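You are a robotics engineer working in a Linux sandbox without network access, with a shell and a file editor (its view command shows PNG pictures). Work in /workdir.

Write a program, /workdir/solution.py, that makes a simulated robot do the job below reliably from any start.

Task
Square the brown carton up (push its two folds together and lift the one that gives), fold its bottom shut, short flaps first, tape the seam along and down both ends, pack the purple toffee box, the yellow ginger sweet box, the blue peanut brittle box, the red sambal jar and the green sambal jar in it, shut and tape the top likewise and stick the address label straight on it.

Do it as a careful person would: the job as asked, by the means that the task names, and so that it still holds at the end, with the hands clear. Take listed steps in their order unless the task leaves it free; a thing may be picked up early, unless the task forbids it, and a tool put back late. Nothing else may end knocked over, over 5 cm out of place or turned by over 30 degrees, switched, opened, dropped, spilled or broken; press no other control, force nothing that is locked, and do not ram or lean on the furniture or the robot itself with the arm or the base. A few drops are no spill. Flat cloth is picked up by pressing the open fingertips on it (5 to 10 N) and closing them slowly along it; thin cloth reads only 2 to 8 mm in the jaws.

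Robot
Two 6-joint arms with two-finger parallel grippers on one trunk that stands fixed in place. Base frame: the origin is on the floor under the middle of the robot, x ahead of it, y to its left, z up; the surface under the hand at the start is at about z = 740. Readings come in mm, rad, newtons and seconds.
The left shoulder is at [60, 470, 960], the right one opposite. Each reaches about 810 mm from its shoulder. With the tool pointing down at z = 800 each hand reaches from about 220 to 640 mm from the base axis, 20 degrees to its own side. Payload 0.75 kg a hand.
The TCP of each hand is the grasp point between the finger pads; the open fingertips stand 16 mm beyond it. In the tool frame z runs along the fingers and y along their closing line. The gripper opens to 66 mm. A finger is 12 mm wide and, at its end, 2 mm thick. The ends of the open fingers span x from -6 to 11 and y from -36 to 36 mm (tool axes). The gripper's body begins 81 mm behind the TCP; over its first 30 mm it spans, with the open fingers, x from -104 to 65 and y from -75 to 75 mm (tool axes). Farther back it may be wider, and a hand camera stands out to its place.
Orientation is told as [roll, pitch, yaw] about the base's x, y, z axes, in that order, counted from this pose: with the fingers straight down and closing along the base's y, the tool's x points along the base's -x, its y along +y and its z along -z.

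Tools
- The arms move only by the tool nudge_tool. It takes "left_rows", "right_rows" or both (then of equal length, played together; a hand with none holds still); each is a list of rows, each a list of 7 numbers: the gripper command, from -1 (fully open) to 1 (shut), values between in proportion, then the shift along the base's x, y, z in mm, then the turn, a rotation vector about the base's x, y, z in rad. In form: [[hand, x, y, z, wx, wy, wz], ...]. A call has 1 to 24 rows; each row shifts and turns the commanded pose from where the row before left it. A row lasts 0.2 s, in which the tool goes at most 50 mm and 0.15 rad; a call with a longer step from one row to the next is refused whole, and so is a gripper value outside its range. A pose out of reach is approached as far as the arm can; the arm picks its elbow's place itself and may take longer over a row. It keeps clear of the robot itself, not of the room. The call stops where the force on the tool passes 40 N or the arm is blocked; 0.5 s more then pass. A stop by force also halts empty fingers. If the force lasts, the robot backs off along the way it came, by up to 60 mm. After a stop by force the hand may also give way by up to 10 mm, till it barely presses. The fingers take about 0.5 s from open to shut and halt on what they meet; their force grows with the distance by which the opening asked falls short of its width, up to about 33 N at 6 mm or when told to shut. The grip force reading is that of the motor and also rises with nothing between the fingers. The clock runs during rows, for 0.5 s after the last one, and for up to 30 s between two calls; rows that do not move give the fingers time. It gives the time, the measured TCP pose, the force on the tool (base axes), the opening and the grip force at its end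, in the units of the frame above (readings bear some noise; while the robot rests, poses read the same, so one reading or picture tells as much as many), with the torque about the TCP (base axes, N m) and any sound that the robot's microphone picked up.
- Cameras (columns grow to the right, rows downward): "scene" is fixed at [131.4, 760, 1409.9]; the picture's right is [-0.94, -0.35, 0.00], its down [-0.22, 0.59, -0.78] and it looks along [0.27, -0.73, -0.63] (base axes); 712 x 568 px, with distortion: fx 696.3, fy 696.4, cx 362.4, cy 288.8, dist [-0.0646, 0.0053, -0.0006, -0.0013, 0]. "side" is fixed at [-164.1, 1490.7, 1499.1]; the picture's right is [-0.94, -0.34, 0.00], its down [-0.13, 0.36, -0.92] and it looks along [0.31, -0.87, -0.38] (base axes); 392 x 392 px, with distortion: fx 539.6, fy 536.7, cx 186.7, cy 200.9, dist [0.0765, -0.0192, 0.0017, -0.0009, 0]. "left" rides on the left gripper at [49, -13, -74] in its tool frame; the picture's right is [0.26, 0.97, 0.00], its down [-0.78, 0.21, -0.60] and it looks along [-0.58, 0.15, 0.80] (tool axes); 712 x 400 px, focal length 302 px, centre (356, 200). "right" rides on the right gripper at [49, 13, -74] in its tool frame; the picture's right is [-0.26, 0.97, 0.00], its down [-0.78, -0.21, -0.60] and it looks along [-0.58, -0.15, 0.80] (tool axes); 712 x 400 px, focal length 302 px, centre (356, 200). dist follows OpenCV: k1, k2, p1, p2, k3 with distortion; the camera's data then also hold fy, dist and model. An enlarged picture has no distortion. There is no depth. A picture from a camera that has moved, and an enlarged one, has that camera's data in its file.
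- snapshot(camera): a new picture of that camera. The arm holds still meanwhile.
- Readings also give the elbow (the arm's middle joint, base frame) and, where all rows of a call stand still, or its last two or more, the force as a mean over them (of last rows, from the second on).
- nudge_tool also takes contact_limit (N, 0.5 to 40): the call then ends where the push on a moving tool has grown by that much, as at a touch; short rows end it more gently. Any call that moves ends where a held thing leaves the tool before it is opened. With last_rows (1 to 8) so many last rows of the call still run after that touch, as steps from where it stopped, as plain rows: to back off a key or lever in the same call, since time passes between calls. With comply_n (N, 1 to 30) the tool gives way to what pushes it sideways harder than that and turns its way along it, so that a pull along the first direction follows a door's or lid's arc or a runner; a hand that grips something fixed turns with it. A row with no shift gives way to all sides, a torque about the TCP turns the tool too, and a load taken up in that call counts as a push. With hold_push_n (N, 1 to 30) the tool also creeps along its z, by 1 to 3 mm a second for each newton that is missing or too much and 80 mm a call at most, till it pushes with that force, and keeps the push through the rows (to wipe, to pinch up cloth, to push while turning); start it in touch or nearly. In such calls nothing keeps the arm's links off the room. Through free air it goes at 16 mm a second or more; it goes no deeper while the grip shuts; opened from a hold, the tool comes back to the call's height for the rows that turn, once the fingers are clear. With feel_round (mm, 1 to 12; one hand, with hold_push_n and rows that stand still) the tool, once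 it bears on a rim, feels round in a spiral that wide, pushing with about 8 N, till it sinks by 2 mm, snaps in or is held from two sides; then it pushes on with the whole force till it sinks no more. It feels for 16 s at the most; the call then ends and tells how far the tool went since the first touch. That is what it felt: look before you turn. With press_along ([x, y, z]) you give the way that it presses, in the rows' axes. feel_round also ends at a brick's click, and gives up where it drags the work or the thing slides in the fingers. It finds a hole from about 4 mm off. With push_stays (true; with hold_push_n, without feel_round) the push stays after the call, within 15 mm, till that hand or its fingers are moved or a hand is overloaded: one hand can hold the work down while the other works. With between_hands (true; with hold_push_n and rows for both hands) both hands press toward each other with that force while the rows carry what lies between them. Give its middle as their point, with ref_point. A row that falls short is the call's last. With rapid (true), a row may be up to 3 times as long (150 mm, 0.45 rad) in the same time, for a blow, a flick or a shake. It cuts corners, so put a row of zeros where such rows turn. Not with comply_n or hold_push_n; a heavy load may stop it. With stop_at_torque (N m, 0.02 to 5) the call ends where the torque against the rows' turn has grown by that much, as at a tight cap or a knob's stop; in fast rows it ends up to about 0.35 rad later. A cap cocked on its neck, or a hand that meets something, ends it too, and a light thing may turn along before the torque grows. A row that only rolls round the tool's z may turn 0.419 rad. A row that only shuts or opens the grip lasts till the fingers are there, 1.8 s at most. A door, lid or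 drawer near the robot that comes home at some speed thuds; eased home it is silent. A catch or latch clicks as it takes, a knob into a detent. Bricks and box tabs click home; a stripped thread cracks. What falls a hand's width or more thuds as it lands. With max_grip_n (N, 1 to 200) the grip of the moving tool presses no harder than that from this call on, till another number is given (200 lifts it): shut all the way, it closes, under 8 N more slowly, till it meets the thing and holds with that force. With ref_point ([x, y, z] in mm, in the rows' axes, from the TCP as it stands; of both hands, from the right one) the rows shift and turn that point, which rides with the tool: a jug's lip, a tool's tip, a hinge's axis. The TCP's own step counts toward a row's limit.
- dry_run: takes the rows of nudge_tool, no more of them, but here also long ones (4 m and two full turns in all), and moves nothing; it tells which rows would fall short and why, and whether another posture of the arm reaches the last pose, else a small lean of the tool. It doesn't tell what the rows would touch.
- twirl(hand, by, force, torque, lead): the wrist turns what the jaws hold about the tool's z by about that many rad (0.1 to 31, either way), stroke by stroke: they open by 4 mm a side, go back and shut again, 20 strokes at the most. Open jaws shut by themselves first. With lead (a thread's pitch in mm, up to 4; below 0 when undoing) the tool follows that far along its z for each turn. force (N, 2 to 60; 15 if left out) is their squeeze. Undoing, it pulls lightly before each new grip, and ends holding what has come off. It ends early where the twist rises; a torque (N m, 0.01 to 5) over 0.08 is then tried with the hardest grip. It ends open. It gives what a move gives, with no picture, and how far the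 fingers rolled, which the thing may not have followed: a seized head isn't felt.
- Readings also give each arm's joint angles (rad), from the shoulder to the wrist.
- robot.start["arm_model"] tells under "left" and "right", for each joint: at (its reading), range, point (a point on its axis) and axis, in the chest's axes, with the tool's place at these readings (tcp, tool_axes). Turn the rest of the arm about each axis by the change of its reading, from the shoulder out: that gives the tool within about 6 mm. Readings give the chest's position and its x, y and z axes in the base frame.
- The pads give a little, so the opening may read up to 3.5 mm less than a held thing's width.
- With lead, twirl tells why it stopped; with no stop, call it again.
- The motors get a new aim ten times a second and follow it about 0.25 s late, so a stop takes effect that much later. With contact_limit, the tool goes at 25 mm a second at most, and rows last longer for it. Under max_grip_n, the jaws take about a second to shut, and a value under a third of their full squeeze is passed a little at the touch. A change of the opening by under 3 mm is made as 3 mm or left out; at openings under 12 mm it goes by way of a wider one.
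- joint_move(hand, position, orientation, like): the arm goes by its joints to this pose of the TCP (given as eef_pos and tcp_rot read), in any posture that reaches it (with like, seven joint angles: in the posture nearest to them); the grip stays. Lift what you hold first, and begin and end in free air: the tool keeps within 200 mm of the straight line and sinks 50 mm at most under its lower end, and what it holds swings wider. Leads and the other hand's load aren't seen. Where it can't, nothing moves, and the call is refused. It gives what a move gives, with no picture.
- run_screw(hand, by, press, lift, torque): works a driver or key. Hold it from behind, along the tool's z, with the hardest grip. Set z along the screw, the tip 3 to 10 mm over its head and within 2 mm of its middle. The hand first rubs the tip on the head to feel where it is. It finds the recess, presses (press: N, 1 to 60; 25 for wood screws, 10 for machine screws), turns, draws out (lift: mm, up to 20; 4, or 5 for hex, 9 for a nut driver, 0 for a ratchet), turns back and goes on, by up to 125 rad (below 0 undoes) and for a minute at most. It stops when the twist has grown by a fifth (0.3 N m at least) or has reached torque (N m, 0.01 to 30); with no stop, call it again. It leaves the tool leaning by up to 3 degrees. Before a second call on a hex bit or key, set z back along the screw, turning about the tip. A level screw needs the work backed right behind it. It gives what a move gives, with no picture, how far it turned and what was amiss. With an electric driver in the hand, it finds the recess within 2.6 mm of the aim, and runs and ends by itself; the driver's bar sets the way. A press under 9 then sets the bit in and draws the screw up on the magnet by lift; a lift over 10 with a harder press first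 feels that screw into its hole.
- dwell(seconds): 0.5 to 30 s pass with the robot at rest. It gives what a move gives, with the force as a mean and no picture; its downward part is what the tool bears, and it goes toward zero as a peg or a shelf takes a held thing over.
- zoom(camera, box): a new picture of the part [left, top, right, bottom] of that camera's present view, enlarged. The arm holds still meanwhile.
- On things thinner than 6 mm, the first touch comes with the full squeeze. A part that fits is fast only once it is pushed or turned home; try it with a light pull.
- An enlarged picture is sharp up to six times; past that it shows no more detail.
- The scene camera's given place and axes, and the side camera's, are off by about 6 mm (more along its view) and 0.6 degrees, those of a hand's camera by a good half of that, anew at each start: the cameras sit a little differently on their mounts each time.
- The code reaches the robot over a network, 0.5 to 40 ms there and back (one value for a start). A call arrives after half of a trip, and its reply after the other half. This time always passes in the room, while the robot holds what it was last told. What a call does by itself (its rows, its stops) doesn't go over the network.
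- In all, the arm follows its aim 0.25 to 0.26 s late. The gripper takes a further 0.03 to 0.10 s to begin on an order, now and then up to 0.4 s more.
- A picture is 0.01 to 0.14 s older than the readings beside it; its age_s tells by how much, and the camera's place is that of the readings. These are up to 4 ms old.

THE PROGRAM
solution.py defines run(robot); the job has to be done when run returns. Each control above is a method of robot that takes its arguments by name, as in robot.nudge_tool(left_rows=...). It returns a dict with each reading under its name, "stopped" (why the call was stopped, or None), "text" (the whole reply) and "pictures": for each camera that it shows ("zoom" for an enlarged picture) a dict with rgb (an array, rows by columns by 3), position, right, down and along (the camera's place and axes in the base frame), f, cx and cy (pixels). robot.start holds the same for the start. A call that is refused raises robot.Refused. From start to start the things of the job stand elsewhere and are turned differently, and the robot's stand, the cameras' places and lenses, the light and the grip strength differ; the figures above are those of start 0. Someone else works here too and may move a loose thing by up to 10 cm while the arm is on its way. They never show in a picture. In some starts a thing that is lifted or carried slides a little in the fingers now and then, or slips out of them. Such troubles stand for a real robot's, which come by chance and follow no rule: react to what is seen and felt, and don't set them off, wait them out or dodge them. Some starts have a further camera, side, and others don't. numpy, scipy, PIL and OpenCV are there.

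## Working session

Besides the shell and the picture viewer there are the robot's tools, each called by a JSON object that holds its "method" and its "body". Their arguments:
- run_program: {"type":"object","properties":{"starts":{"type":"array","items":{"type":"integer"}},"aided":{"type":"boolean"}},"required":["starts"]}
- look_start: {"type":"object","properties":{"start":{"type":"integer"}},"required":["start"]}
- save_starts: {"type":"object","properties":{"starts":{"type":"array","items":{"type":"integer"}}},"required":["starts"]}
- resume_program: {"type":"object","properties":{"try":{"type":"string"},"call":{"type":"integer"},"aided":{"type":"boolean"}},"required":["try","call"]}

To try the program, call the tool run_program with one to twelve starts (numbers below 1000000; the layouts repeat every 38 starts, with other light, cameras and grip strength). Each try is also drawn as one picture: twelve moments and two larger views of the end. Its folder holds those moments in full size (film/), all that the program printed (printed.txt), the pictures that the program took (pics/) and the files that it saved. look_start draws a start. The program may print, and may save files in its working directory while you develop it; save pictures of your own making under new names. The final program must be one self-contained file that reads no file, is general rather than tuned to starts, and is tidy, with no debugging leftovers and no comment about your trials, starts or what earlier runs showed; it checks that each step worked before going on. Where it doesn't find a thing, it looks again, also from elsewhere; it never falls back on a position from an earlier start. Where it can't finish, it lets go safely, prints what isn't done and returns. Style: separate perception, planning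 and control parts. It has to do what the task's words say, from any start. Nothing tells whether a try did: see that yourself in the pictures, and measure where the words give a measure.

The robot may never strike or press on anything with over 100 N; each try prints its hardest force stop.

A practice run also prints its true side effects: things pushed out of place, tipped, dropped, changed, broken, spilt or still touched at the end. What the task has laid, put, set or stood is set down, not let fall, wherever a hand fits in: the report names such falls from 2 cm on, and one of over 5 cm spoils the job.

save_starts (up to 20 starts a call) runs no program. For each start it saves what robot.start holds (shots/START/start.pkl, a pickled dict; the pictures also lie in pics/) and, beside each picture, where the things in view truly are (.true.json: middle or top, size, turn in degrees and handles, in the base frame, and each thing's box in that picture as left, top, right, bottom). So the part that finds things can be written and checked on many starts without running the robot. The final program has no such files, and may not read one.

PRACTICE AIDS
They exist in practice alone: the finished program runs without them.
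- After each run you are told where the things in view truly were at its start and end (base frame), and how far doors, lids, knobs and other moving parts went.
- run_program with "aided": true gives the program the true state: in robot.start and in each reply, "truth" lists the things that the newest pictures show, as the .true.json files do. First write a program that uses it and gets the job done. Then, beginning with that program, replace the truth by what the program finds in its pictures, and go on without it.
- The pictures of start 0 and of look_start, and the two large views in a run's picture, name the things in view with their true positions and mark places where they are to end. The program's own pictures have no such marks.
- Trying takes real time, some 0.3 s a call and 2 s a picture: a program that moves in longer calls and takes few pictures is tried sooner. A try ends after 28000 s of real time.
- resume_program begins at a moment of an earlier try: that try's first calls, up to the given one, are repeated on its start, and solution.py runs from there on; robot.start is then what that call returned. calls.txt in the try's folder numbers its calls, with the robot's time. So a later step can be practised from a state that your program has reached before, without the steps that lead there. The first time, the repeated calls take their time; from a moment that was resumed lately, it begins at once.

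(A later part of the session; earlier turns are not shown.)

{"method": "run_program", "body": {"starts": [0,1,3,9,13,19,20,28], "aided": true}}

```text
start 0: the program ran to its end; ended at 146 s after 106 calls; force stops 0; side effects: none; picture: runs/093_start0/film.png
truly, at the start (base frame, mm): brown carton middle [365.0, -15.0, 742.0], turned -90.0 degrees; purple toffee box middle [563.0, 90.0, 756.0], turned 173.0 degrees; brown carton inside top [320.0, -15.0, 828.0], turned -90.0 degrees; yellow ginger sweet box middle [570.0, 3.0, 755.0], turned 31.0 degrees; blue peanut brittle box middle [345.0, 196.0, 757.0], turned -42.0 degrees; red sambal jar middle [239.0, 319.0, 770.0], turned 177.0 degrees; green sambal jar middle [368.0, 352.0, 770.0], turned 102.0 degrees; address label middle [585.0, -350.0, 815.0], turned -90.0 degrees; brown carton left wall middle [365.0, 20.0, 749.0], turned to 2.0 degrees (shut 90.0, open 0.0); brown carton front bottom flap middle [271.0, -15.0, 742.0], turned to 0.0 degrees (shut 90.0, open 0.0); brown carton left bottom flap middle [275.0, 20.0, 749.0], turned to 0.0 degrees (shut 90.0, open 0.0); brown carton back wall middle [365.0, -185.0, 752.0], turned to 178.0 degrees (shut 90.0, open 0.0); brown carton back bottom flap middle [271.0, -185.0, 752.0], turned to 0.0 degrees (shut 90.0, open 0.0); brown carton front top flap middle [459.0, -15.0, 742.0], turned to 0.0 degrees (shut 90.0, open 0.0); brown carton left top flap middle [455.0, 20.0, 749.0], turned to 0.0 degrees (shut 90.0, open 0.0); brown carton back top flap middle [459.0, -185.0, 752.0], turned to 0.0 degrees (shut 90.0, open 0.0)
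truly, at the end (base frame, mm): brown carton middle [365.0, -15.0, 742.0], turned -90.0 degrees; purple toffee box middle [531.0, 487.0, 756.0], turned -90.0 degrees; brown carton inside top [320.0, -15.0, 828.0], turned -90.0 degrees; yellow ginger sweet box middle [570.0, 3.0, 755.0], turned 31.0 degrees; blue peanut brittle box middle [516.0, 353.0, 757.0], turned -90.0 degrees; red sambal jar middle [239.0, 319.0, 770.0], turned 177.0 degrees; green sambal jar middle [368.0, 398.0, 770.0], turned 101.0 degrees; address label middle [585.0, -350.0, 815.0], turned -90.0 degrees; red tape gun middle [374.0, -471.0, 769.0], turned 2.0 degrees
truly, parts that move: brown carton left wall turns from 90 (shut) to 0 (open) degrees: 2 at the start, 2 to 2 on the way, 2 at the end; brown carton front bottom flap turns from 90 (shut) to 0 (open) degrees: 0 at the start, 0 to 0 on the way, 0 at the end; brown carton left bottom flap turns from 90 (shut) to 0 (open) degrees: 0 at the start, 0 to 0 on the way, 0 at the end; brown carton back wall turns from 90 (shut) to 0 (open) degrees: 178 at the start, 178 to 178 on the way, 178 at the end; brown carton back bottom flap turns from 90 (shut) to 0 (open) degrees: 0 at the start, 0 to 0 on the way, 0 at the end; brown carton front top flap turns from 90 (shut) to 0 (open) degrees: 0 at the start, 0 to 0 on the way, 0 at the end; brown carton left top flap turns from 90 (shut) to 0 (open) degrees: 0 at the start, 0 to 0 on the way, 0 at the end; brown carton back top flap turns from 90 (shut) to 0 (open) degrees: 0 at the start, 0 to 0 on the way, 0 at the end

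start 1: the program ran to its end; ended at 70 s after 56 calls; force stops 0; side effects: none; picture: runs/093_start1/film.png
truly, at the start (base frame, mm): brown carton middle [455.0, -108.0, 742.0], turned -71.0 degrees; purple toffee box middle [378.0, 418.0, 756.0], turned 86.0 degrees; brown carton inside top [413.0, -122.0, 828.0], turned -71.0 degrees; yellow ginger sweet box middle [557.0, 281.0, 755.0], turned -16.0 degrees; blue peanut brittle box middle [308.0, 73.0, 757.0], turned -8.0 degrees; red sambal jar middle [443.0, 134.0, 770.0], turned -176.0 degrees; green sambal jar middle [292.0, 351.0, 770.0], turned -108.0 degrees; address label middle [737.0, -315.0, 815.0], turned -116.0 degrees; brown carton left bottom flap middle [359.0, -104.0, 749.0], turned to 0.0 degrees (shut 90.0, open 0.0); brown carton front bottom flap middle [367.0, -139.0, 742.0], turned to 0.0 degrees (shut 90.0, open 0.0); brown carton left wall middle [443.0, -74.0, 749.0], turned to 2.0 degrees (shut 90.0, open 0.0); brown carton back bottom flap middle [423.0, -299.0, 752.0], turned to 0.0 degrees (shut 90.0, open 0.0); brown carton back wall middle [512.0, -268.0, 752.0], turned to 178.0 degrees (shut 90.0, open 0.0); brown carton right bottom flap middle [438.0, -331.0, 745.0], turned to -0.0 degrees (shut 90.0, open 0.0); brown carton left top flap middle [528.0, -45.0, 749.0], turned to 0.0 degrees (shut 90.0, open 0.0); brown carton front top flap middle [544.0, -76.0, 742.0], turned to 0.0 degrees (shut 90.0, open 0.0)
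truly, at the end (base frame, mm): purple toffee box middle [378.0, 418.0, 756.0], turned 86.0 degrees; brown carton inside top [413.0, -122.0, 828.0], turned -71.0 degrees; yellow ginger sweet box middle [557.0, 281.0, 755.0], turned -16.0 degrees; blue peanut brittle box middle [308.0, 73.0, 757.0], turned -8.0 degrees; red sambal jar middle [443.0, 134.0, 770.0], turned -176.0 degrees; green sambal jar middle [292.0, 351.0, 770.0], turned -108.0 degrees; address label middle [737.0, -315.0, 815.0], turned -116.0 degrees; red tape gun middle [482.0, -500.0, 769.0], turned 2.0 degrees; brown carton right bottom flap middle [438.0, -331.0, 745.0], turned to -0.0 degrees (shut 90.0, open 0.0); brown carton right wall middle [523.0, -301.0, 745.0], turned to 2.0 degrees (shut 90.0, open 0.0); brown carton back bottom flap middle [423.0, -299.0, 752.0], turned to 0.0 degrees (shut 90.0, open 0.0); brown carton back wall middle [512.0, -268.0, 752.0], turned to 178.0 degrees (shut 90.0, open 0.0); brown carton right top flap middle [608.0, -271.0, 745.0], turned to -0.0 degrees (shut 90.0, open 0.0); brown carton back top flap middle [600.0, -237.0, 752.0], turned to 0.0 degrees (shut 90.0, open 0.0); label feeder middle [761.0, -327.0, 777.0], turned -116.0 degrees; carton leaflet middle [794.0, 91.0, 873.0], turned -91.0 degrees
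truly, parts that move: brown carton left bottom flap turns from 90 (shut) to 0 (open) degrees: 0 at the start, 0 to 0 on the way, 0 at the end; brown carton front bottom flap turns from 90 (shut) to 0 (open) degrees: 0 at the start, 0 to 0 on the way, 0 at the end; brown carton left wall turns from 90 (shut) to 0 (open) degrees: 2 at the start, 2 to 2 on the way, 2 at the end; brown carton back bottom flap turns from 90 (shut) to 0 (open) degrees: 0 at the start, 0 to 0 on the way, 0 at the end; brown carton back wall turns from 90 (shut) to 0 (open) degrees: 178 at the start, 178 to 178 on the way, 178 at the end; brown carton right bottom flap turns from 90 (shut) to 0 (open) degrees: -0 at the start, -0 to -0 on the way, -0 at the end; brown carton left top flap turns from 90 (shut) to 0 (open) degrees: 0 at the start, 0 to 0 on the way, 0 at the end; brown carton front top flap turns from 90 (shut) to 0 (open) degrees: 0 at the start, 0 to 0 on the way, 0 at the end

start 3: the program ran to its end; ended at 702 s after 540 calls; force stops 0; side effects: paket back top is still touched; paket front top is still touched; picture: runs/093_start3/film.png
truly, at the start (base frame, mm): brown carton middle [414.0, -7.0, 742.0], turned -85.0 degrees; purple toffee box middle [335.0, 192.0, 756.0], turned -92.0 degrees; brown carton inside top [370.0, -11.0, 828.0], turned -85.0 degrees; yellow ginger sweet box middle [447.0, 317.0, 755.0], turned -151.0 degrees; blue peanut brittle box middle [524.0, 213.0, 757.0], turned 12.0 degrees; red sambal jar middle [260.0, 163.0, 770.0], turned -19.0 degrees; green sambal jar middle [258.0, 315.0, 770.0], turned 127.0 degrees; address label middle [623.0, -304.0, 815.0], turned -113.0 degrees; brown carton front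 bottom flap middle [321.0, -16.0, 742.0], turned to 0.0 degrees (shut 90.0, open 0.0); brown carton left bottom flap middle [321.0, 20.0, 749.0], turned to 0.0 degrees (shut 90.0, open 0.0); brown carton back bottom flap middle [337.0, -185.0, 752.0], turned to 0.0 degrees (shut 90.0, open 0.0); brown carton left wall middle [411.0, 28.0, 749.0], turned to 2.0 degrees (shut 90.0, open 0.0); brown carton back wall middle [430.0, -176.0, 752.0], turned to 178.0 degrees (shut 90.0, open 0.0); brown carton right bottom flap middle [344.0, -219.0, 745.0], turned to -0.0 degrees (shut 90.0, open 0.0); brown carton right wall middle [433.0, -211.0, 745.0], turned to 2.0 degrees (shut 90.0, open 0.0); brown carton front top flap middle [507.0, 2.0, 742.0], turned to 0.0 degrees (shut 90.0, open 0.0)
truly, at the end (base frame, mm): brown carton middle [344.0, -166.0, 792.0], turned 143.0 degrees; purple toffee box middle [413.0, -64.0, 763.0], turned 144.0 degrees; brown carton inside top [396.0, -96.0, 748.0], turned 143.0 degrees; yellow ginger sweet box middle [408.0, -53.0, 794.0], turned 143.0 degrees; blue peanut brittle box middle [365.0, -130.0, 765.0], turned 143.0 degrees; red sambal jar middle [359.0, -5.0, 777.0], turned 27.0 degrees; green sambal jar middle [305.0, -72.0, 777.0], turned 114.0 degrees; address label middle [623.0, -304.0, 815.0], turned -113.0 degrees; brown carton front top flap middle [369.0, -132.0, 850.0], turned to 81.4 degrees (shut 90.0, open 0.0); brown carton right top flap middle [332.0, -47.0, 840.0], turned to 89.3 degrees (shut 90.0, open 0.0); brown carton left top flap middle [457.0, -143.0, 840.0], turned to 89.4 degrees (shut 90.0, open 0.0); brown carton back top flap middle [419.0, -58.0, 852.0], turned to 78.5 degrees (shut 90.0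, open 0.0); brown carton right wall middle [297.0, -22.0, 792.0], turned to 88.6 degrees (shut 90.0, open 0.0); brown carton back wall middle [445.0, -25.0, 792.0], turned to 91.4 degrees (shut 90.0, open 0.0); brown carton left wall middle [492.0, -168.0, 792.0], turned to 88.6 degrees (shut 90.0, open 0.0); brown carton right bottom flap middle [332.0, -47.0, 745.0], turned to 89.7 degrees (shut 90.0, open 0.0)
truly, parts that move: brown carton front bottom flap turns from 90 (shut) to 0 (open) degrees: 0 at the start, -0.5 to 90.3 on the way, 90 at the end; brown carton left bottom flap turns from 90 (shut) to 0 (open) degrees: 0 at the start, 0 to 140.4 on the way, 89.7 at the end; brown carton back bottom flap turns from 90 (shut) to 0 (open) degrees: 0 at the start, -1.8 to 90.3 on the way, 90 at the end; brown carton left wall turns from 90 (shut) to 0 (open) degrees: 2 at the start, 2 to 135 on the way, 88.6 at the end; brown carton back wall turns from 90 (shut) to 0 (open) degrees: 178 at the start, 45 to 178 on the way, 91.4 at the end; brown carton right bottom flap turns from 90 (shut) to 0 (open) degrees: -0 at the start, -0 to 147.6 on the way, 89.7 at the end; brown carton right wall turns from 90 (shut) to 0 (open) degrees: 2 at the start, 2 to 135 on the way, 88.6 at the end; brown carton front top flap turns from 90 (shut) to 0 (open) degrees: 0 at the start, -0.3 to 90.3 on the way, 81.4 at the end

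start 9: the program ran to its end; ended at 180 s after 132 calls; force stops 0; side effects: paket back is still touched; paket left is still touched; picture: runs/093_start9/film.png
truly, at the start (base frame, mm): brown carton middle [270.0, -83.0, 742.0], turned -71.0 degrees; purple toffee box middle [532.0, 26.0, 756.0], turned 106.0 degrees; brown carton inside top [228.0, -98.0, 828.0], turned -71.0 degrees; yellow ginger sweet box middle [412.0, 319.0, 755.0], turned 168.0 degrees; blue peanut brittle box middle [379.0, 209.0, 757.0], turned -57.0 degrees; red sambal jar middle [245.0, 184.0, 770.0], turned -107.0 degrees; green sambal jar middle [218.0, 349.0, 770.0], turned -147.0 degrees; address label middle [611.0, -388.0, 815.0], turned -126.0 degrees; brown carton left wall middle [258.0, -50.0, 749.0], turned to 2.0 degrees (shut 90.0, open 0.0); brown carton left bottom flap middle [173.0, -79.0, 749.0], turned to 0.0 degrees (shut 90.0, open 0.0); brown carton left top flap middle [343.0, -21.0, 749.0], turned to 0.0 degrees (shut 90.0, open 0.0); brown carton front bottom flap middle [181.0, -114.0, 742.0], turned to 0.0 degrees (shut 90.0, open 0.0); brown carton front top flap middle [358.0, -53.0, 742.0], turned to 0.0 degrees (shut 90.0, open 0.0); brown carton back wall middle [325.0, -244.0, 752.0], turned to 178.0 degrees (shut 90.0, open 0.0); brown carton back bottom flap middle [236.0, -275.0, 752.0], turned to 0.0 degrees (shut 90.0, open 0.0); brown carton back top flap middle [414.0, -213.0, 752.0], turned to 0.0 degrees (shut 90.0, open 0.0)
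truly, at the end (base frame, mm): brown carton middle [269.0, -84.0, 745.0], turned -70.0 degrees; purple toffee box middle [541.0, 474.0, 756.0], turned -1.0 degrees; brown carton inside top [228.0, -101.0, 832.0], turned -70.0 degrees; yellow ginger sweet box middle [418.0, 399.0, 755.0], turned 180.0 degrees; blue peanut brittle box middle [524.0, 338.0, 757.0], turned -91.0 degrees; red sambal jar middle [319.0, 400.0, 770.0], turned 97.0 degrees; green sambal jar middle [218.0, 349.0, 770.0], turned -147.0 degrees; address label middle [611.0, -388.0, 815.0], turned -126.0 degrees; brown carton left wall middle [257.0, -51.0, 753.0], turned to 2.0 degrees (shut 90.0, open 0.0); brown carton back wall middle [327.0, -243.0, 750.0], turned to 178.0 degrees (shut 90.0, open 0.0); brown carton left top flap middle [341.0, -20.0, 753.0], turned to 0.0 degrees (shut 90.0, open 0.0); brown carton left bottom flap middle [172.0, -82.0, 753.0], turned to 0.0 degrees (shut 90.0, open 0.0); brown carton back bottom flap middle [239.0, -276.0, 750.0], turned to 0.0 degrees (shut 90.0, open 0.0); brown carton front top flap middle [357.0, -51.0, 745.0], turned to -0.0 degrees (shut 90.0, open 0.0); brown carton front bottom flap middle [180.0, -116.0, 745.0], turned to -0.0 degrees (shut 90.0, open 0.0); brown carton back top flap middle [415.0, -211.0, 750.0], turned to 0.0 degrees (shut 90.0, open 0.0)
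truly, parts that move: brown carton left wall turns from 90 (shut) to 0 (open) degrees: 2 at the start, 2 to 2 on the way, 2 at the end; brown carton left bottom flap turns from 90 (shut) to 0 (open) degrees: 0 at the start, 0 to 0 on the way, 0 at the end; brown carton left top flap turns from 90 (shut) to 0 (open) degrees: 0 at the start, 0 to 0 on the way, 0 at the end; brown carton front bottom flap turns from 90 (shut) to 0 (open) degrees: 0 at the start, 0 to 0 on the way, -0 at the end; brown carton front top flap turns from 90 (shut) to 0 (open) degrees: 0 at the start, 0 to 0 on the way, -0 at the end; brown carton back wall turns from 90 (shut) to 0 (open) degrees: 178 at the start, 178 to 178 on the way, 178 at the end; brown carton back bottom flap turns from 90 (shut) to 0 (open) degrees: 0 at the start, 0 to 0 on the way, 0 at the end; brown carton back top flap turns from 90 (shut) to 0 (open) degrees: 0 at the start, 0 to 0 on the way, 0 at the end

start 13: the program ran to its end; ended at 224 s after 159 calls; force stops 0; side effects: none; picture: runs/093_start13/film.png
truly, at the start (base frame, mm): brown carton middle [359.0, -17.0, 742.0], turned -79.0 degrees; purple toffee box middle [266.0, 333.0, 756.0], turned 169.0 degrees; brown carton inside top [316.0, -26.0, 828.0], turned -79.0 degrees; yellow ginger sweet box middle [445.0, 317.0, 755.0], turned 28.0 degrees; blue peanut brittle box middle [545.0, -91.0, 757.0], turned -72.0 degrees; red sambal jar middle [485.0, 196.0, 770.0], turned 5.0 degrees; green sambal jar middle [251.0, 209.0, 770.0], turned -152.0 degrees; address label middle [588.0, -410.0, 815.0], turned -89.0 degrees; red tape gun middle [367.0, -561.0, 769.0], turned -12.0 degrees; brown carton left top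 flap middle [441.0, 34.0, 749.0], turned to 0.0 degrees (shut 90.0, open 0.0); brown carton left wall middle [353.0, 17.0, 749.0], turned to 2.0 degrees (shut 90.0, open 0.0); brown carton front top flap middle [452.0, 0.0, 742.0], turned to 0.0 degrees (shut 90.0, open 0.0); brown carton left bottom flap middle [264.0, 0.0, 749.0], turned to 0.0 degrees (shut 90.0, open 0.0); brown carton front bottom flap middle [267.0, -35.0, 742.0], turned to 0.0 degrees (shut 90.0, open 0.0); carton leaflet middle [714.0, 31.0, 873.0], turned -95.0 degrees; label feeder middle [614.0, -409.0, 777.0], turned -89.0 degrees
truly, at the end (base frame, mm): brown carton middle [395.0, 95.0, 742.0], turned -89.0 degrees; purple toffee box middle [266.0, 333.0, 756.0], turned 169.0 degrees; brown carton inside top [350.0, 94.0, 828.0], turned -89.0 degrees; yellow ginger sweet box middle [438.0, 401.0, 755.0], turned 0.0 degrees; blue peanut brittle box middle [558.0, 434.0, 757.0], turned 91.0 degrees; red sambal jar middle [528.0, 325.0, 770.0], turned 92.0 degrees; green sambal jar middle [303.0, 416.0, 770.0], turned -40.0 degrees; address label middle [588.0, -410.0, 815.0], turned -89.0 degrees; brown carton front bottom flap middle [301.0, 94.0, 742.0], turned to 0.0 degrees (shut 90.0, open 0.0); brown carton left bottom flap middle [305.0, 129.0, 749.0], turned to 0.0 degrees (shut 90.0, open 0.0); brown carton left wall middle [395.0, 130.0, 749.0], turned to 2.0 degrees (shut 90.0, open 0.0); brown carton back bottom flap middle [303.0, -76.0, 752.0], turned to 0.0 degrees (shut 90.0, open 0.0); brown carton left top flap middle [484.0, 131.0, 749.0], turned to 0.0 degrees (shut 90.0, open 0.0); brown carton front top flap middle [489.0, 96.0, 742.0], turned to 0.0 degrees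 (shut 90.0, open 0.0); brown carton back wall middle [397.0, -75.0, 752.0], turned to 178.0 degrees (shut 90.0, open 0.0); brown carton right bottom flap middle [307.0, -111.0, 745.0], turned to -0.0 degrees (shut 90.0, open 0.0)
truly, parts that move: brown carton left top flap turns from 90 (shut) to 0 (open) degrees: 0 at the start, 0 to 0 on the way, 0 at the end; brown carton left wall turns from 90 (shut) to 0 (open) degrees: 2 at the start, 2 to 2 on the way, 2 at the end; brown carton front top flap turns from 90 (shut) to 0 (open) degrees: 0 at the start, 0 to 0 on the way, 0 at the end; brown carton left bottom flap turns from 90 (shut) to 0 (open) degrees: 0 at the start, 0 to 0 on the way, 0 at the end; brown carton front bottom flap turns from 90 (shut) to 0 (open) degrees: 0 at the start, 0 to 0 on the way, 0 at the end; brown carton back wall turns from 90 (shut) to 0 (open) degrees: 178 at the start, 178 to 178 on the way, 178 at the end; brown carton back bottom flap turns from 90 (shut) to 0 (open) degrees: 0 at the start, 0 to 0 on the way, 0 at the end; brown carton back top flap turns from 90 (shut) to 0 (open) degrees: 0 at the start, 0 to 0.6 on the way, 0.4 at the end

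start 19: the program ran to its end; ended at 160 s after 119 calls; force stops 0; side effects: none; picture: runs/093_start19/film.png
truly, at the start (base frame, mm): brown carton middle [441.0, -87.0, 742.0], turned -94.0 degrees; purple toffee box middle [570.0, 316.0, 756.0], turned -124.0 degrees; brown carton inside top [396.0, -84.0, 828.0], turned -94.0 degrees; yellow ginger sweet box middle [499.0, 149.0, 755.0], turned -17.0 degrees; blue peanut brittle box middle [615.0, 86.0, 757.0], turned -154.0 degrees; red sambal jar middle [367.0, 102.0, 770.0], turned 13.0 degrees; green sambal jar middle [440.0, 253.0, 770.0], turned -59.0 degrees; address label middle [729.0, -443.0, 815.0], turned -57.0 degrees; brown carton front bottom flap middle [347.0, -80.0, 742.0], turned to 0.0 degrees (shut 90.0, open 0.0); brown carton left bottom flap middle [354.0, -45.0, 749.0], turned to 0.0 degrees (shut 90.0, open 0.0); brown carton back bottom flap middle [335.0, -250.0, 752.0], turned to 0.0 degrees (shut 90.0, open 0.0); brown carton left wall middle [443.0, -52.0, 749.0], turned to 2.0 degrees (shut 90.0, open 0.0); brown carton back wall middle [429.0, -256.0, 752.0], turned to 178.0 degrees (shut 90.0, open 0.0); brown carton front top flap middle [534.0, -94.0, 742.0], turned to 0.0 degrees (shut 90.0, open 0.0); brown carton left top flap middle [533.0, -58.0, 749.0], turned to 0.0 degrees (shut 90.0, open 0.0); brown carton back top flap middle [522.0, -263.0, 752.0], turned to 0.0 degrees (shut 90.0, open 0.0)
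truly, at the end (base frame, mm): brown carton middle [441.0, -87.0, 742.0], turned -94.0 degrees; purple toffee box middle [533.0, 371.0, 756.0], turned -89.0 degrees; brown carton inside top [396.0, -84.0, 828.0], turned -94.0 degrees; yellow ginger sweet box middle [324.0, 460.0, 755.0], turned 91.0 degrees; blue peanut brittle box middle [615.0, 86.0, 757.0], turned -154.0 degrees; red sambal jar middle [491.0, 474.0, 770.0], turned 10.0 degrees; green sambal jar middle [415.0, 400.0, 770.0], turned -82.0 degrees; address label middle [729.0, -443.0, 815.0], turned -57.0 degrees; red tape gun middle [480.0, -505.0, 769.0], turned 13.0 degrees; brown carton right bottom flap middle [337.0, -285.0, 745.0], turned to -0.0 degrees (shut 90.0, open 0.0); brown carton right wall middle [426.0, -292.0, 745.0], turned to 2.0 degrees (shut 90.0, open 0.0); brown carton back bottom flap middle [335.0, -250.0, 752.0], turned to 0.0 degrees (shut 90.0, open 0.0); brown carton back wall middle [429.0, -256.0, 752.0], turned to 178.0 degrees (shut 90.0, open 0.0); brown carton right top flap middle [516.0, -298.0, 745.0], turned to -0.0 degrees (shut 90.0, open 0.0)
truly, parts that move: brown carton front bottom flap turns from 90 (shut) to 0 (open) degrees: 0 at the start, 0 to 0 on the way, 0 at the end; brown carton left bottom flap turns from 90 (shut) to 0 (open) degrees: 0 at the start, 0 to 0 on the way, 0 at the end; brown carton back bottom flap turns from 90 (shut) to 0 (open) degrees: 0 at the start, 0 to 0 on the way, 0 at the end; brown carton left wall turns from 90 (shut) to 0 (open) degrees: 2 at the start, 2 to 2 on the way, 2 at the end; brown carton back wall turns from 90 (shut) to 0 (open) degrees: 178 at the start, 178 to 178 on the way, 178 at the end;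 brown carton front top flap turns from 90 (shut) to 0 (open) degrees: 0 at the start, 0 to 0 on the way, 0 at the end; brown carton left top flap turns from 90 (shut) to 0 (open) degrees: 0 at the start, 0 to 0 on the way, 0 at the end; brown carton back top flap turns from 90 (shut) to 0 (open) degrees: 0 at the start, 0 to 0 on the way, 0 at the end

start 20: the program ran to its end; ended at 131 s after 102 calls; force stops 0; side effects: none; picture: runs/093_start20/film.png
truly, at the start (base frame, mm): brown carton middle [408.0, 31.0, 742.0], turned -101.0 degrees; purple toffee box middle [402.0, 324.0, 756.0], turned -82.0 degrees; brown carton inside top [364.0, 40.0, 828.0], turned -101.0 degrees; yellow ginger sweet box middle [288.0, 250.0, 755.0], turned 74.0 degrees; blue peanut brittle box middle [506.0, 298.0, 757.0], turned 124.0 degrees; red sambal jar middle [371.0, 221.0, 770.0], turned 78.0 degrees; green sambal jar middle [423.0, 498.0, 770.0], turned -12.0 degrees; address label middle [710.0, -319.0, 815.0], turned -64.0 degrees; brown carton back bottom flap middle [283.0, -117.0, 752.0], turned to 0.0 degrees (shut 90.0, open 0.0); brown carton right bottom flap middle [281.0, -153.0, 745.0], turned to -0.0 degrees (shut 90.0, open 0.0); brown carton back wall middle [376.0, -135.0, 752.0], turned to 178.0 degrees (shut 90.0, open 0.0); brown carton front bottom flap middle [316.0, 49.0, 742.0], turned to 0.0 degrees (shut 90.0, open 0.0); brown carton left bottom flap middle [327.0, 83.0, 749.0], turned to 0.0 degrees (shut 90.0, open 0.0); brown carton left wall middle [415.0, 66.0, 749.0], turned to 2.0 degrees (shut 90.0, open 0.0); brown carton back top flap middle [468.0, -153.0, 752.0], turned to 0.0 degrees (shut 90.0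, open 0.0); brown carton front top flap middle [500.0, 13.0, 742.0], turned to 0.0 degrees (shut 90.0, open 0.0)
truly, at the end (base frame, mm): brown carton middle [408.0, 31.0, 742.0], turned -101.0 degrees; purple toffee box middle [402.0, 324.0, 756.0], turned -82.0 degrees; brown carton inside top [364.0, 40.0, 828.0], turned -101.0 degrees; yellow ginger sweet box middle [298.0, 421.0, 755.0], turned 91.0 degrees; blue peanut brittle box middle [496.0, 298.0, 757.0], turned 130.0 degrees; red sambal jar middle [591.0, 485.0, 765.0], turned 88.0 degrees; green sambal jar middle [423.0, 498.0, 770.0], turned -12.0 degrees; address label middle [710.0, -319.0, 815.0], turned -64.0 degrees; red tape gun middle [447.0, -347.0, 769.0], turned -2.0 degrees; brown carton left wall middle [415.0, 66.0, 749.0], turned to 2.0 degrees (shut 90.0, open 0.0); brown carton left top flap middle [503.0, 49.0, 749.0], turned to 0.0 degrees (shut 90.0, open 0.0); brown carton left bottom flap middle [327.0, 83.0, 749.0], turned to 0.0 degrees (shut 90.0, open 0.0)
truly, parts that move: brown carton back bottom flap turns from 90 (shut) to 0 (open) degrees: 0 at the start, 0 to 0 on the way, 0 at the end; brown carton right bottom flap turns from 90 (shut) to 0 (open) degrees: -0 at the start, -0 to -0 on the way, -0 at the end; brown carton back wall turns from 90 (shut) to 0 (open) degrees: 178 at the start, 178 to 178 on the way, 178 at the end; brown carton front bottom flap turns from 90 (shut) to 0 (open) degrees: 0 at the start, 0 to 0 on the way, 0 at the end; brown carton left bottom flap turns from 90 (shut) to 0 (open) degrees: 0 at the start, 0 to 0 on the way, 0 at the end; brown carton left wall turns from 90 (shut) to 0 (open) degrees: 2 at the start, 2 to 2 on the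 way, 2 at the end; brown carton back top flap turns from 90 (shut) to 0 (open) degrees: 0 at the start, 0 to 0 on the way, 0 at the end; brown carton front top flap turns from 90 (shut) to 0 (open) degrees: 0 at the start, 0 to 0 on the way, 0 at the end

start 28: the program ran to its end; ended at 848 s after 632 calls; force stops 1, the hardest at 52 N; side effects: none; picture: runs/093_start28/film.png
truly, at the start (base frame, mm): brown carton middle [413.0, -22.0, 742.0], turned -115.0 degrees; purple toffee box middle [336.0, 275.0, 756.0], turned 43.0 degrees; brown carton inside top [373.0, -3.0, 828.0], turned -115.0 degrees; yellow ginger sweet box middle [448.0, 199.0, 755.0], turned 101.0 degrees; blue peanut brittle box middle [550.0, 191.0, 757.0], turned 31.0 degrees; red sambal jar middle [248.0, 124.0, 770.0], turned 65.0 degrees; green sambal jar middle [537.0, 334.0, 770.0], turned -101.0 degrees; address label middle [673.0, -350.0, 815.0], turned -116.0 degrees; brown carton back wall middle [343.0, -176.0, 752.0], turned to 178.0 degrees (shut 90.0, open 0.0); brown carton back bottom flap middle [257.0, -137.0, 752.0], turned to 0.0 degrees (shut 90.0, open 0.0); brown carton left bottom flap middle [346.0, 47.0, 749.0], turned to 0.0 degrees (shut 90.0, open 0.0); brown carton back top flap middle [428.0, -215.0, 752.0], turned to 0.0 degrees (shut 90.0, open 0.0); brown carton front bottom flap middle [328.0, 17.0, 742.0], turned to 0.0 degrees (shut 90.0, open 0.0); brown carton left wall middle [428.0, 10.0, 749.0], turned to 2.0 degrees (shut 90.0, open 0.0); brown carton front top flap middle [498.0, -61.0, 742.0], turned to 0.0 degrees (shut 90.0, open 0.0); brown carton left top flap middle [510.0, -27.0, 749.0], turned to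 0.0 degrees (shut 90.0, open 0.0)
truly, at the end (base frame, mm): brown carton middle [350.0, -148.0, 792.0], turned 146.0 degrees; purple toffee box middle [417.0, -42.0, 763.0], turned 148.0 degrees; brown carton inside top [399.0, -77.0, 748.0], turned 146.0 degrees; yellow ginger sweet box middle [409.0, -27.0, 794.0], turned 147.0 degrees; blue peanut brittle box middle [374.0, -110.0, 765.0], turned -34.0 degrees; red sambal jar middle [354.0, 20.0, 777.0], turned 29.0 degrees; green sambal jar middle [307.0, -54.0, 777.0], turned -45.0 degrees; address label middle [674.0, -349.0, 815.0], turned -117.0 degrees; label feeder middle [697.0, -361.0, 777.0], turned -117.0 degrees; brown carton left wall middle [497.0, -143.0, 792.0], turned to 87.8 degrees (shut 90.0, open 0.0); brown carton left top flap middle [461.0, -120.0, 839.0], turned to 90.0 degrees (shut 90.0, open 0.0); carton leaflet middle [733.0, -38.0, 873.0], turned -95.0 degrees; brown carton left bottom flap middle [461.0, -120.0, 745.0], turned to 89.7 degrees (shut 90.0, open 0.0); red tape gun middle [438.0, -501.0, 769.0], turned -1.0 degrees; brown carton front top flap middle [375.0, -113.0, 843.0], turned to 90.2 degrees (shut 90.0, open 0.0); brown carton back top flap middle [419.0, -37.0, 843.0], turned to 90.3 degrees (shut 90.0, open 0.0)
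truly, parts that move: brown carton back wall turns from 90 (shut) to 0 (open) degrees: 178 at the start, 45 to 178 on the way, 92.2 at the end; brown carton back bottom flap turns from 90 (shut) to 0 (open) degrees: 0 at the start, -3.4 to 90.3 on the way, 90 at the end; brown carton left bottom flap turns from 90 (shut) to 0 (open) degrees: 0 at the start, 0 to 150.3 on the way, 89.7 at the end; brown carton back top flap turns from 90 (shut) to 0 (open) degrees: 0 at the start, -1.1 to 90.3 on the way, 90.3 at the end; brown carton front bottom flap turns from 90 (shut) to 0 (open) degrees: 0 at the start, -3.7 to 90.3 on the way, 90 at the end; brown carton left wall turns from 90 (shut) to 0 (open) degrees: 2 at the start, 2 to 135 on the way, 87.8 at the end; brown carton front top flap turns from 90 (shut) to 0 (open) degrees: 0 at the start, 0 to 90.3 on the way, 90.2 at the end; brown carton left top flap turns from 90 (shut) to 0 (open) degrees: 0 at the start, 0 to 147.3 on the way, 90 at the end
```

```bash
cd /workdir; for s in 0 1 9 13 19 20; do echo "# $s"; cut -c1-230 runs/093_start$s/log.txt; done; for s in 3 28; do echo "# $s"; grep -E "^==|FAIL|^  \[" runs/093_start$s/log.txt | cut -c1-230; done; cat /tmp/scan1.txt
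```

```text
# 0
   label [ 590.2 -345.3  740. ] -89.57 (np.float64(17535.0), np.float64(0.9954019072980084))
   work [405. -90. 740.] [ 185. -760.] [880. 580.]
== survey call 59 sim 80 real 142 T[365, -15, 742] -90/0 w2~,2 B 0~ -0 0~ 0 T 0~ -0 0~ 0
FAIL Trouble('no way for the hand to get there') @ clear_room:1489 > carry:1465 > pick:1436 > best_way:829
== fail 105
T[365, -15, 742] -90/0 w2~,2~ B 0~ -0~ 0~ 0~ T 0~ -0~ 0~ 0~
# 1
FAIL Trouble('not found: purple toffee box, red sambal jar, green sambal jar') @ survey:1392
== fail 55
T[455, -108, 742] -71/0 w2~,2 B 0~ -0 0~ 0 T 0~ -0 0~ 0
# 9
   label [ 611.7 -384.4  740. ] 54.06 (np.float64(18052.0), np.float64(0.9954396818999922))
   work [405. -90. 740.] [ 145. -810.] [830. 525.]
== survey call 59 sim 76 real 136 T[270, -83, 742] -71/0 w2~,2~ B 0~ -0~ 0~ 0 T 0~ -0 0~ 0
== clear_room call 111 sim 159 real 240 T[270, -83, 742] -71/0 w2~,2~ B 0~ -0~ 0~ 0 T 0~ -0 0~ 0~
  [120]  left hand out of reach, approached as far as the arm can: row 1 (row 1: the arm would meet the robot's body; short by 18.0 mm and 0.035 rad)
  [123]  left hand out of reach, approached as far as the arm can: row 1 (row 1: the arm would meet the robot's body; short by 4.0 mm and 0.0 rad)
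  [126]  left hand out of reach, approached as far as the arm can: row 1 (row 1: the arm would meet the robot's body; short by 4.0 mm and 0.0 rad)
  [129]  left hand out of reach, approached as far as the arm can: row 1 (row 1: the arm would meet the robot's body; short by 4.0 mm and 0.0 rad)
FAIL Touch('an arm could not go on: it is at the end of its reach') @ square_up:1529 > place_blank:1519 > press:1281 > follow:1250 > play:1219 > play:1219 > play:1219 > play:1213
== fail 131
T[269, -84, 745] -70/2 w2,2~ B 0 0 0~ 0 T 0 0 -0 0~
# 13
   label [ 585.6 -410.   740. ] -89.23 (np.float64(17438.0), np.float64(0.9972093235643212))
   work [405. -90. 740.] [ 180. -815.] [870. 520.]
== survey call 59 sim 77 real 139 T[359, -17, 742] -79/0 w2~,2 B 0~ -0 0~ 0 T 0~ -0 0~ 0
== clear_room call 137 sim 193 real 288 T[361, -20, 742] -78/0 w2~,2~ B 0~ -0~ 0~ 0~ T 0 -0~ 0 0~
FAIL Trouble('no way for the hand to get there') @ square_up:1529 > place_blank:1513 > best_way:829
== fail 158
T[395, 95, 742] -89/0 w2,2~ B 0 -0 0 0 T 0 -0~ 0 0~
# 19
   label [ 840.2 -128.9  740. ] -2.1 (np.float64(15876.0), np.float64(0.97066484060541))
   label [ 838.9 -135.9  740. ] -2.88 (np.float64(14189.0), np.float64(0.9703671788927436))
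   work [405. -90. 740.] [ 275. -825.] [965. 525.]
== survey call 63 sim 81 real 125 T[441, -87, 742] -94/0 w2,2~ B 0 -0~ 0~ 0~ T 0 -0~ 0 0
FAIL Trouble('no way for the hand to get there') @ clear_room:1489 > carry:1465 > pick:1436 > best_way:829
== fail 118
T[441, -87, 742] -94/0 w2~,2~ B 0~ -0~ 0~ 0 T 0~ -0~ 0~ 0~
# 20
   label [665.8  -5.7 740. ] -4.0 (np.float64(18858.0), np.float64(0.9212326089285918))
   label [668.    1.3 740. ] 4.37 (np.float64(11507.0), np.float64(0.7448185689409739))
   work [405. -90. 740.] [ 235. -735.] [940. 620.]
== survey call 63 sim 80 real 139 T[408, 31, 742] -101/0 w2,2~ B 0~ -0~ 0~ 0~ T 0 -0~ 0 0
  [71] stopped in row 5 (left hand): the held thing left the tool; the commanded pose is now the measured one 
  [100] stopped in row 1 (left hand): the held thing left the tool; the commanded pose is now the measured one 
FAIL Slip('the left hand has lost what it held') @ clear_room:1489 > carry:1470 > line:1259 > follow:1250 > play:1211
== fail 101
T[408, 31, 742] -101/0 w2,2~ B 0 -0~ 0~ 0~ T 0 -0~ 0~ 0~
# 3
== survey call 59 sim 78 real 141 T[414, -7, 742] -85/0 w2~,2 B 0~ -0 0~ 0 T 0~ -0 0~ 0
== clear_room call 107 sim 154 real 237 T[414, -7, 742] -85/0 w2~,2~ B 0~ -0~ 0~ 0~ T 0~ -0~ 0~ 0~
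== square_up call 179 sim 233 real 373 T[402, -28, 742] -89/0 w90~,90~ B 0~ 0~ 0~ 0~ T 0~ 0~ 0~ 0~
== stand_up call 194 sim 257 real 406 T[334, -136, 876] -37/90 w82~,82~ B 0~ 0 0 -1~ T 0~ 0~ 0~ 0~
== shut_bottom call 253 sim 328 real 524 T[335, -143, 878] -35/90 w88,88~ B 90 90 90 90 T -0 0~ 3 0~
  [138  -6 -18] R[133   1   3]m[ 5 -1 -9]F[ 1 -3 -4] true[140  17   6] w22 L[-62   0  54] T[332, -144, 877] -36/90 
  [138  20 -18] R[132   0  17]m[6 0 3]F[ 3  1 -6] true[139  14  17] w22 L[-62   0  54] T[332, -144, 877] -36/90 
  [138  46 -18] R[130  -1  42]m[8 1 4]F[ 4  0 -7] true[139  15  42] w22 L[-63  -1  54] T[331, -145, 877] -36/90  rip
  [112  72  -6] R[112   0  70]m[0 0 2]F[ 3  3 -3] true[115  16  74] w22 L[-63  -1  54] T[331, -145, 877] -36/90 
  [112  66  -4] R[117  -6  61]m[-5  6  5]F[-1 -2 -2] true[119  12  66] w22 L[-63  -1  54] T[330, -145, 876] -36/90 
  [80 66  2] R[88 -1 60]m[-8  1  6]F[2 3 2] true[91 15 66] w22 L[-63  -1  54] T[330, -145, 876] -36/90  rip
  [45 66  8] R[48  1 61]m[-3 -1  6]F[0 3 2] true[52 15 66] w22 L[-63  -1  54] T[330, -145, 876] -36/90  rip
  [10 66 16] R[12  0 61]m[-2  0  5]F[1 2 1] true[13 10 66] w22 L[-45  62  53] T[333, -142, 876] -36/90  rip
  [-30  66  25] R[-30  -3  62]m[0 3 5]F[ 0 -2  0] true[-31   7  66] w22 L[-45  62  53] T[333, -142, 876] -36/90  rip, rip
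  [-75  66  35] R[-72  -3  63]m[-3  3  4]F[ 2 -3  1] true[-72   6  66] w22 L[-45  62  52] T[333, -142, 876] -36/90  rip, rip
  [-118   66   44] R[-120   -4   62]m[2 4 4]F[ 1 -2  1] true[-121    7   66] w22 L[-45  62  52] T[333, -142, 876] -36/90  rip
  [-140   44   50] R[-136   -1   50]m[-4  1 -5]F[ 1  0 -2] true[-138   10   53] w22 L[-45  62  52] T[333, -142, 876] -36/90 
  [-138   46   50] R[-127   -2   51]m[-11   2  -5]F[-1 -2 -5] true[-135    9   49] w22 L[-45  62  52] T[333, -142, 876] -36/90 
  [-138   22   50] R[-126    1   31]m[-12  -1  -9]F[-4  0 -2] true[-135   11   27] w22 L[-44  63  52] T[333, -142, 876] -36/90 
  [-138    0   50] R[-125    0    4]m[-12   0  -4]F[-4  1 -2] true[-134   10   -1] w22 L[-44  63  52] T[333, -142, 876] -36/90 
  [314]  heard: snap
  [-240  110   10] R[-245    1  108]m[ 5 -1  2]F[ 1 -2 -6] true[-253   12  109] w22 L[-45  63  52] T[333, -142, 876] -36/90  snap
== tape call 325 sim 416 real 698 T[332, -135, 876] -36/90 w89,88~ B 90 90 90 90 T -0~ 0~ 3~ 2
== turn_over call 365 sim 460 real 777 T[382, -12, 792] -179/90 w89~,89~ B 90~ 90~ 90~ 90~ T -0~ 0~ -0~ 1
== pack call 454 sim 602 real 974 T[382, -12, 792] -179/90 w89,89 B 90~ 90~ 90~ 90 T 1 0 -0 1
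== bring_back call 472 sim 633 real 1011 T[350, -155, 792] 143/90 w89~,89~ B 90~ 90~ 90~ 90~ T 1~ 0~ -0 1~
  [537] stopped in row 12 (right hand): the arm was blocked (hand on something outside); the commanded pose is now the measured one 
FAIL Touch('an arm could not go on: stopped in row 12 (right hand): the arm was blocked (hand on something outside); the commanded pose is now the measured one') @ shut_top:1728 > straddle:1695 > follow:1250 > play:1213
== fail 539
# 28
== survey call 63 sim 82 real 149 T[413, -22, 742] -115/0 w2~,2~ B 0~ -0~ 0~ 0~ T 0 -0 0 0
== clear_room call 115 sim 169 real 259 T[413, -22, 742] -115/0 w2~,2~ B 0 -0~ 0~ 0~ T 0~ -0 0~ 0~
== square_up call 185 sim 251 real 396 T[383, -35, 742] -94/0 w90~,90 B -0~ 0~ 0~ 0~ T -0~ 0~ 0~ 0~
== stand_up call 200 sim 277 real 430 T[328, -139, 876] -38/90 w82~,82 B -0~ 0 0 -1~ T -0~ 0~ 0~ 0~
== shut_bottom call 259 sim 350 real 555 T[335, -142, 876] -38/90 w88,88~ B 91 90 90 90 T -0 0~ 0~ -1
  [138  -6 -18] R[132   1   0]m[ 5 -1 -6]F[ 0 -5 -6] true[140  10  -1] w22 L[-62   5  56] T[334, -143, 876] -38/90 
  [138  20 -18] R[130   1  16]m[ 8 -1  4]F[ 4  0 -5] true[141  10  12] w22 L[-62   5  56] T[334, -143, 876] -38/90  rip
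  [138  46 -18] R[129   1  42]m[ 8 -1  4]F[ 5  0 -7] true[140   9  38] w22 L[-63   5  56] T[333, -143, 876] -38/90  rip
  [112  72  -6] R[115   1  69]m[-3 -1  4]F[ 2  4 -2] true[124   9  68] w22 L[-62   5  56] T[333, -143, 876] -38/90 
  [112  66  -4] R[116  -6  65]m[-4  6  1]F[ 0 -4 -5] true[124   2  65] w22 L[-63   4  56] T[333, -143, 876] -38/90 
  [80 66  2] R[83 -1 65]m[-3  1  2]F[1 4 1] true[89  5 65] w22 L[-63   4  56] T[333, -143, 876] -38/90  rip
  [45 66  8] R[48 -1 64]m[-2  1  3]F[1 3 2] true[53  6 65] w22 L[-63   4  56] T[333, -143, 876] -38/90  rip
  [10 66 16] R[11 -1 64]m[-1  1  2]F[0 3 2] true[17  3 66] w22 L[-43  61  55] T[335, -140, 876] -38/90  rip
  [-30  66  25] R[-34  -3  64]m[4 3 2]F[ 1 -3 -3] true[-28   1  66] w22 L[-44  61  55] T[335, -140, 876] -38/90  rip
  [-75  66  35] R[-77  -3  64]m[2 3 3]F[ 2 -2 -2] true[-70   2  66] w22 L[-44  61  55] T[335, -140, 876] -38/90  rip
  [-118   66   44] R[-121   -1   63]m[3 1 3]F[ 3 -2 -2] true[-115    2   65] w22 L[-44  61  55] T[335, -140, 876] -38/90 
  [-140   44   50] R[-136    3   56]m[ -4  -3 -12]F[ 0  1 -4] true[-131    7   59] w22 L[-44  61  55] T[335, -140, 876] -38/90 
  [-138   46   50] R[-131   -2   57]m[ -7   2 -10]F[ 2 -4 -4] true[-131    3   56] w22 L[-43  62  55] T[336, -140, 876] -38/90 
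  [-138   22   50] R[-130    0   24]m[-8  0 -2]F[-7  2 -4] true[-133    4   20] w22 L[-43  62  55] T[336, -140, 876] -38/90  snap, rip
  [-138    0   50] R[-129    0    4]m[-8  0 -4]F[-6  1 -4] true[-132    3    1] w22 L[-43  62  55] T[336, -140, 876] -38/90 
  [323]  heard: snap
  [-240  110   10] R[-246   -1  114]m[ 6  1 -4]F[ 3 -4 -7] true[-248    5  118] w22 L[-43  62  55] T[336, -140, 876] -38/90  snap
== tape call 334 sim 441 real 751 T[336, -135, 876] -38/90 w88,88~ B 91 90 90 90 T -0~ 0~ 0~ 2
== turn_over call 374 sim 486 real 833 T[384, -16, 792] 180/90 w88~,88~ B 90~ 90~ 90~ 90~ T -0~ 0~ 0~ 1
== pack call 461 sim 632 real 1034 T[384, -16, 792] 180/90 w88,88 B 90~ 90~ 90~ 90 T -0 0 0 1
== bring_back call 479 sim 664 real 1075 T[343, -158, 792] 143/90 w88~,88~ B 90~ 90~ 90~ 90~ T -0 0~ 0 1~
== shut_top call 545 sim 734 real 1218 T[349, -153, 792] 145/90 w88~,88 B 90~ 90~ 90 90 T 90 90 90 90
  [138  -6 -18] R[134   2   2]m[ 4 -2 -8]F[ 0 -4 -5] true[134  22   3] w22 L[-49   2  53] T[349, -152, 792] 145/90 
  [138  20 -18] R[133   0  12]m[5 0 8]F[ 4  0 -6] true[135  19  12] w22 L[-49   2  53] T[349, -152, 792] 145/90 
  [138  46 -18] R[131   0  42]m[7 0 4]F[ 6  2 -6] true[135  19  43] w22 L[-49   2  53] T[349, -152, 792] 145/90 
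  [112  72  -6] R[111   0  68]m[0 0 4]F[ 3  4 -4] true[113  18  71] w22 L[-49   2  53] T[349, -152, 792] 145/90 
  [112  66  -4] R[114   0  62]m[-3  0  4]F[1 1 0] true[113  16  65] w22 L[-49   2  53] T[349, -152, 792] 145/90 
  [80 66  2] R[86 -5 61]m[-6  5  5]F[3 3 0] true[83 11 65] w22 L[-49   2  53] T[349, -152, 792] 145/90  rip
  [45 66  8] R[47  0 62]m[-2  0  5]F[1 4 1] true[47 12 65] w22 L[-49   2  53] T[349, -152, 792] 145/90  rip
  [10 66 16] R[12 -2 61]m[-1  2  6]F[1 3 1] true[ 9 10 66] w22 L[-45  59  53] T[349, -152, 792] 145/90  rip
  [-30  66  25] R[-31  -4  60]m[1 4 6]F[1 0 1] true[-32   4  66] w22 L[-45  58  52] T[349, -152, 792] 145/90  rip
  [-75  66  35] R[-78  -3  60]m[3 3 7]F[ 2 -2 -1] true[-80   3  66] w22 L[-44  59  53] T[349, -152, 792] 145/90  rip, rip
  [-118   66   44] R[-125   -3   55]m[ 7  3 11]F[ 1 -2 -4] true[-130   -2   61] w22 L[-44  59  53] T[349, -152, 792] 145/90  rip
  [-140   44   50] R[-133    5   56]m[ -6  -5 -11]F[ 0  1 -2] true[-139    8   62] w22 L[-45  59  52] T[349, -152, 792] 145/90 
  [-138   46   50] R[-127   -1   53]m[-10   1  -7]F[ 0 -3 -3] true[-135    0   55] w22 L[-45  59  52] T[349, -152, 792] 145/90 
  [-138   22   50] R[-127    0   27]m[-11   0  -5]F[-4  0 -2] true[-139    1   27] w22 L[-45  59  52] T[349, -152, 792] 145/90  rip
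  [-138    0   50] R[-126    1    5]m[-12  -1  -5]F[-4  1 -2] true[-138    2    4] w22 L[-45  59  52] T[349, -152, 792] 145/90 
  [606]  heard: snap
  [-240  110   10] R[-247    2  101]m[ 7 -2  9]F[ 0  0 -7] true[-257   -3  107] w22 L[-45  59  53] T[349, -152, 792] 145/90  snap
== tape_top call 618 sim 824 real 1430 T[350, -148, 792] 146/90 w88~,88 B 90~ 90~ 90~ 90 T 90 90 90 90
  [630] stopped in row 3 (right hand): the force on the tool passed its limit at 52 N (the readings are from after the stop); the commanded pose is now the measured one 
FAIL Touch('an arm could not go on: stopped in row 3 (right hand): the force on the tool passed its limit at 52 N (the readings are from after the stop); the command @ take_label:1933 > line:1259 > follow:1250 > play:1213
== fail 631
(355, -45, -38)  tom: e0 mg0.39 st152 ap12 | ape: e0 mg0.13 st3 ap13 | top: e0 mg0.56 st107 ap25 | ape: e0 mg0.18 st3 ap13 | bel: e0 mg0.32 st120 ap26 |
(355, -25, -38)  tom: e0 mg0.26 st152 ap12 | ape: e2 mg0.00 st3 ap13 | top: e0 mg0.52 st107 ap25 | ape: e0 mg0.18 st3 ap13 | bel: e0 mg0.29 st120 ap26 |
(355, -5, -38)  tom: e0 mg0.10 st152 ap12 | ape: e5 mg0.00 st0 ap13 | top: e0 mg0.47 st107 ap25 | ape: e0 mg0.00 st3 ap13 | bel: e0 mg0.25 st120 ap26 |
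(375, -45, -38)  tom: e0 mg0.20 st165 ap12 | ape: e0 mg0.12 st23 ap13 | top: e0 mg0.52 st123 ap25 | ape: e0 mg0.18 st23 ap13 | bel: e0 mg0.25 st138 ap26 |
(375, -25, -38)  tom: e0 mg0.03 st159 ap12 | ape: e2 mg0.00 st23 ap13 | top: e0 mg0.47 st123 ap25 | ape: e0 mg0.18 st23 ap13 | bel: e0 mg0.21 st138 ap26 |
(375, -5, -38)  shut_bottom:FAIL ape: e5 mg0.00 st20 ap13 | top: e0 mg0.36 st124 ap25 | ape: e0 mg0.03 st23 ap13 | bel: e0 mg0.17 st135 ap26 |
(355, -45, -46)  tom: e0 mg0.49 st159 ap12 | ape: e6 mg0.00 st18 ap13 | top: e0 mg0.58 st118 ap25 | ape: e0 mg0.00 st23 ap13 | bel: e0 mg0.37 st130 ap26 |
(355, -25, -46)  tom: e0 mg0.51 st159 ap12 | ape: e9 mg0.00 st15 ap14 | top: e0 mg0.54 st118 ap25 | ape: e5 mg0.00 st20 ap13 | bel: e0 mg0.37 st130 ap26 |
(355, -5, -46)  tom: e0 mg0.41 st159 ap12 | ape: e12 mg0.00 st13 ap15 | top: e0 mg0.49 st118 ap25 | ape: e8 mg0.00 st18 ap13 | bel: e0 mg0.37 st130 ap26 |
(375, -45, -46)  tom: e0 mg0.44 st162 ap12 | ape: e6 mg0.00 st38 ap13 | top: e0 mg0.54 st135 ap25 | ape: e0 mg0.00 st42 ap13 | bel: e0 mg0.37 st148 ap26 |
(375, -25, -46)  tom: e0 mg0.37 st170 ap12 | ape: e9 mg0.00 st34 ap14 | top: e0 mg0.50 st135 ap25 | ape: e5 mg0.00 st39 ap13 | bel: e0 mg0.35 st148 ap26 |
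(375, -5, -46)  tom: e0 mg0.24 st172 ap12 | ape: e12 mg0.00 st32 ap15 | top: e0 mg0.46 st135 ap25 | ape: e8 mg0.00 st37 ap13 | bel: e0 mg0.32 st148 ap26 |
(355, -45, -54)  tom: e0 mg0.46 st164 ap12 | ape: e14 mg0.00 st33 ap14 | top: e0 mg0.60 st131 ap25 | ape: e9 mg0.00 st40 ap13 | bel: e0 mg0.37 st142 ap26 |
(355, -25, -54)  tom: e0 mg0.52 st167 ap12 | ape: e17 mg0.00 st30 ap19 | top: e0 mg0.56 st131 ap25 | ape: e12 mg0.00 st38 ap14 | bel: e0 mg0.37 st142 ap26 |
(355, -5, -54)  tom: e0 mg0.58 st167 ap12 | ape: e19 mg0.00 st28 ap24 | top: e0 mg0.51 st131 ap25 | ape: e15 mg0.00 st36 ap15 | bel: e0 mg0.37 st142 ap26 |
(375, -45, -54)  tom: e0 mg0.41 st158 ap12 | ape: e13 mg0.00 st51 ap15 | top: e0 mg0.56 st148 ap25 | ape: e9 mg0.00 st57 ap13 | bel: e0 mg0.37 st160 ap26 |
(375, -25, -54)  tom: e0 mg0.48 st166 ap12 | ape: e16 mg0.00 st48 ap19 | top: e0 mg0.52 st149 ap25 | ape: e12 mg0.00 st55 ap14 | bel: e0 mg0.37 st160 ap26 |
(375, -5, -54)  tom: e0 mg0.49 st173 ap12 | ape: e19 mg0.00 st46 ap24 | top: e0 mg0.48 st149 ap25 | ape: e15 mg0.00 st53 ap16 | bel: e0 mg0.37 st160 ap26 |
```

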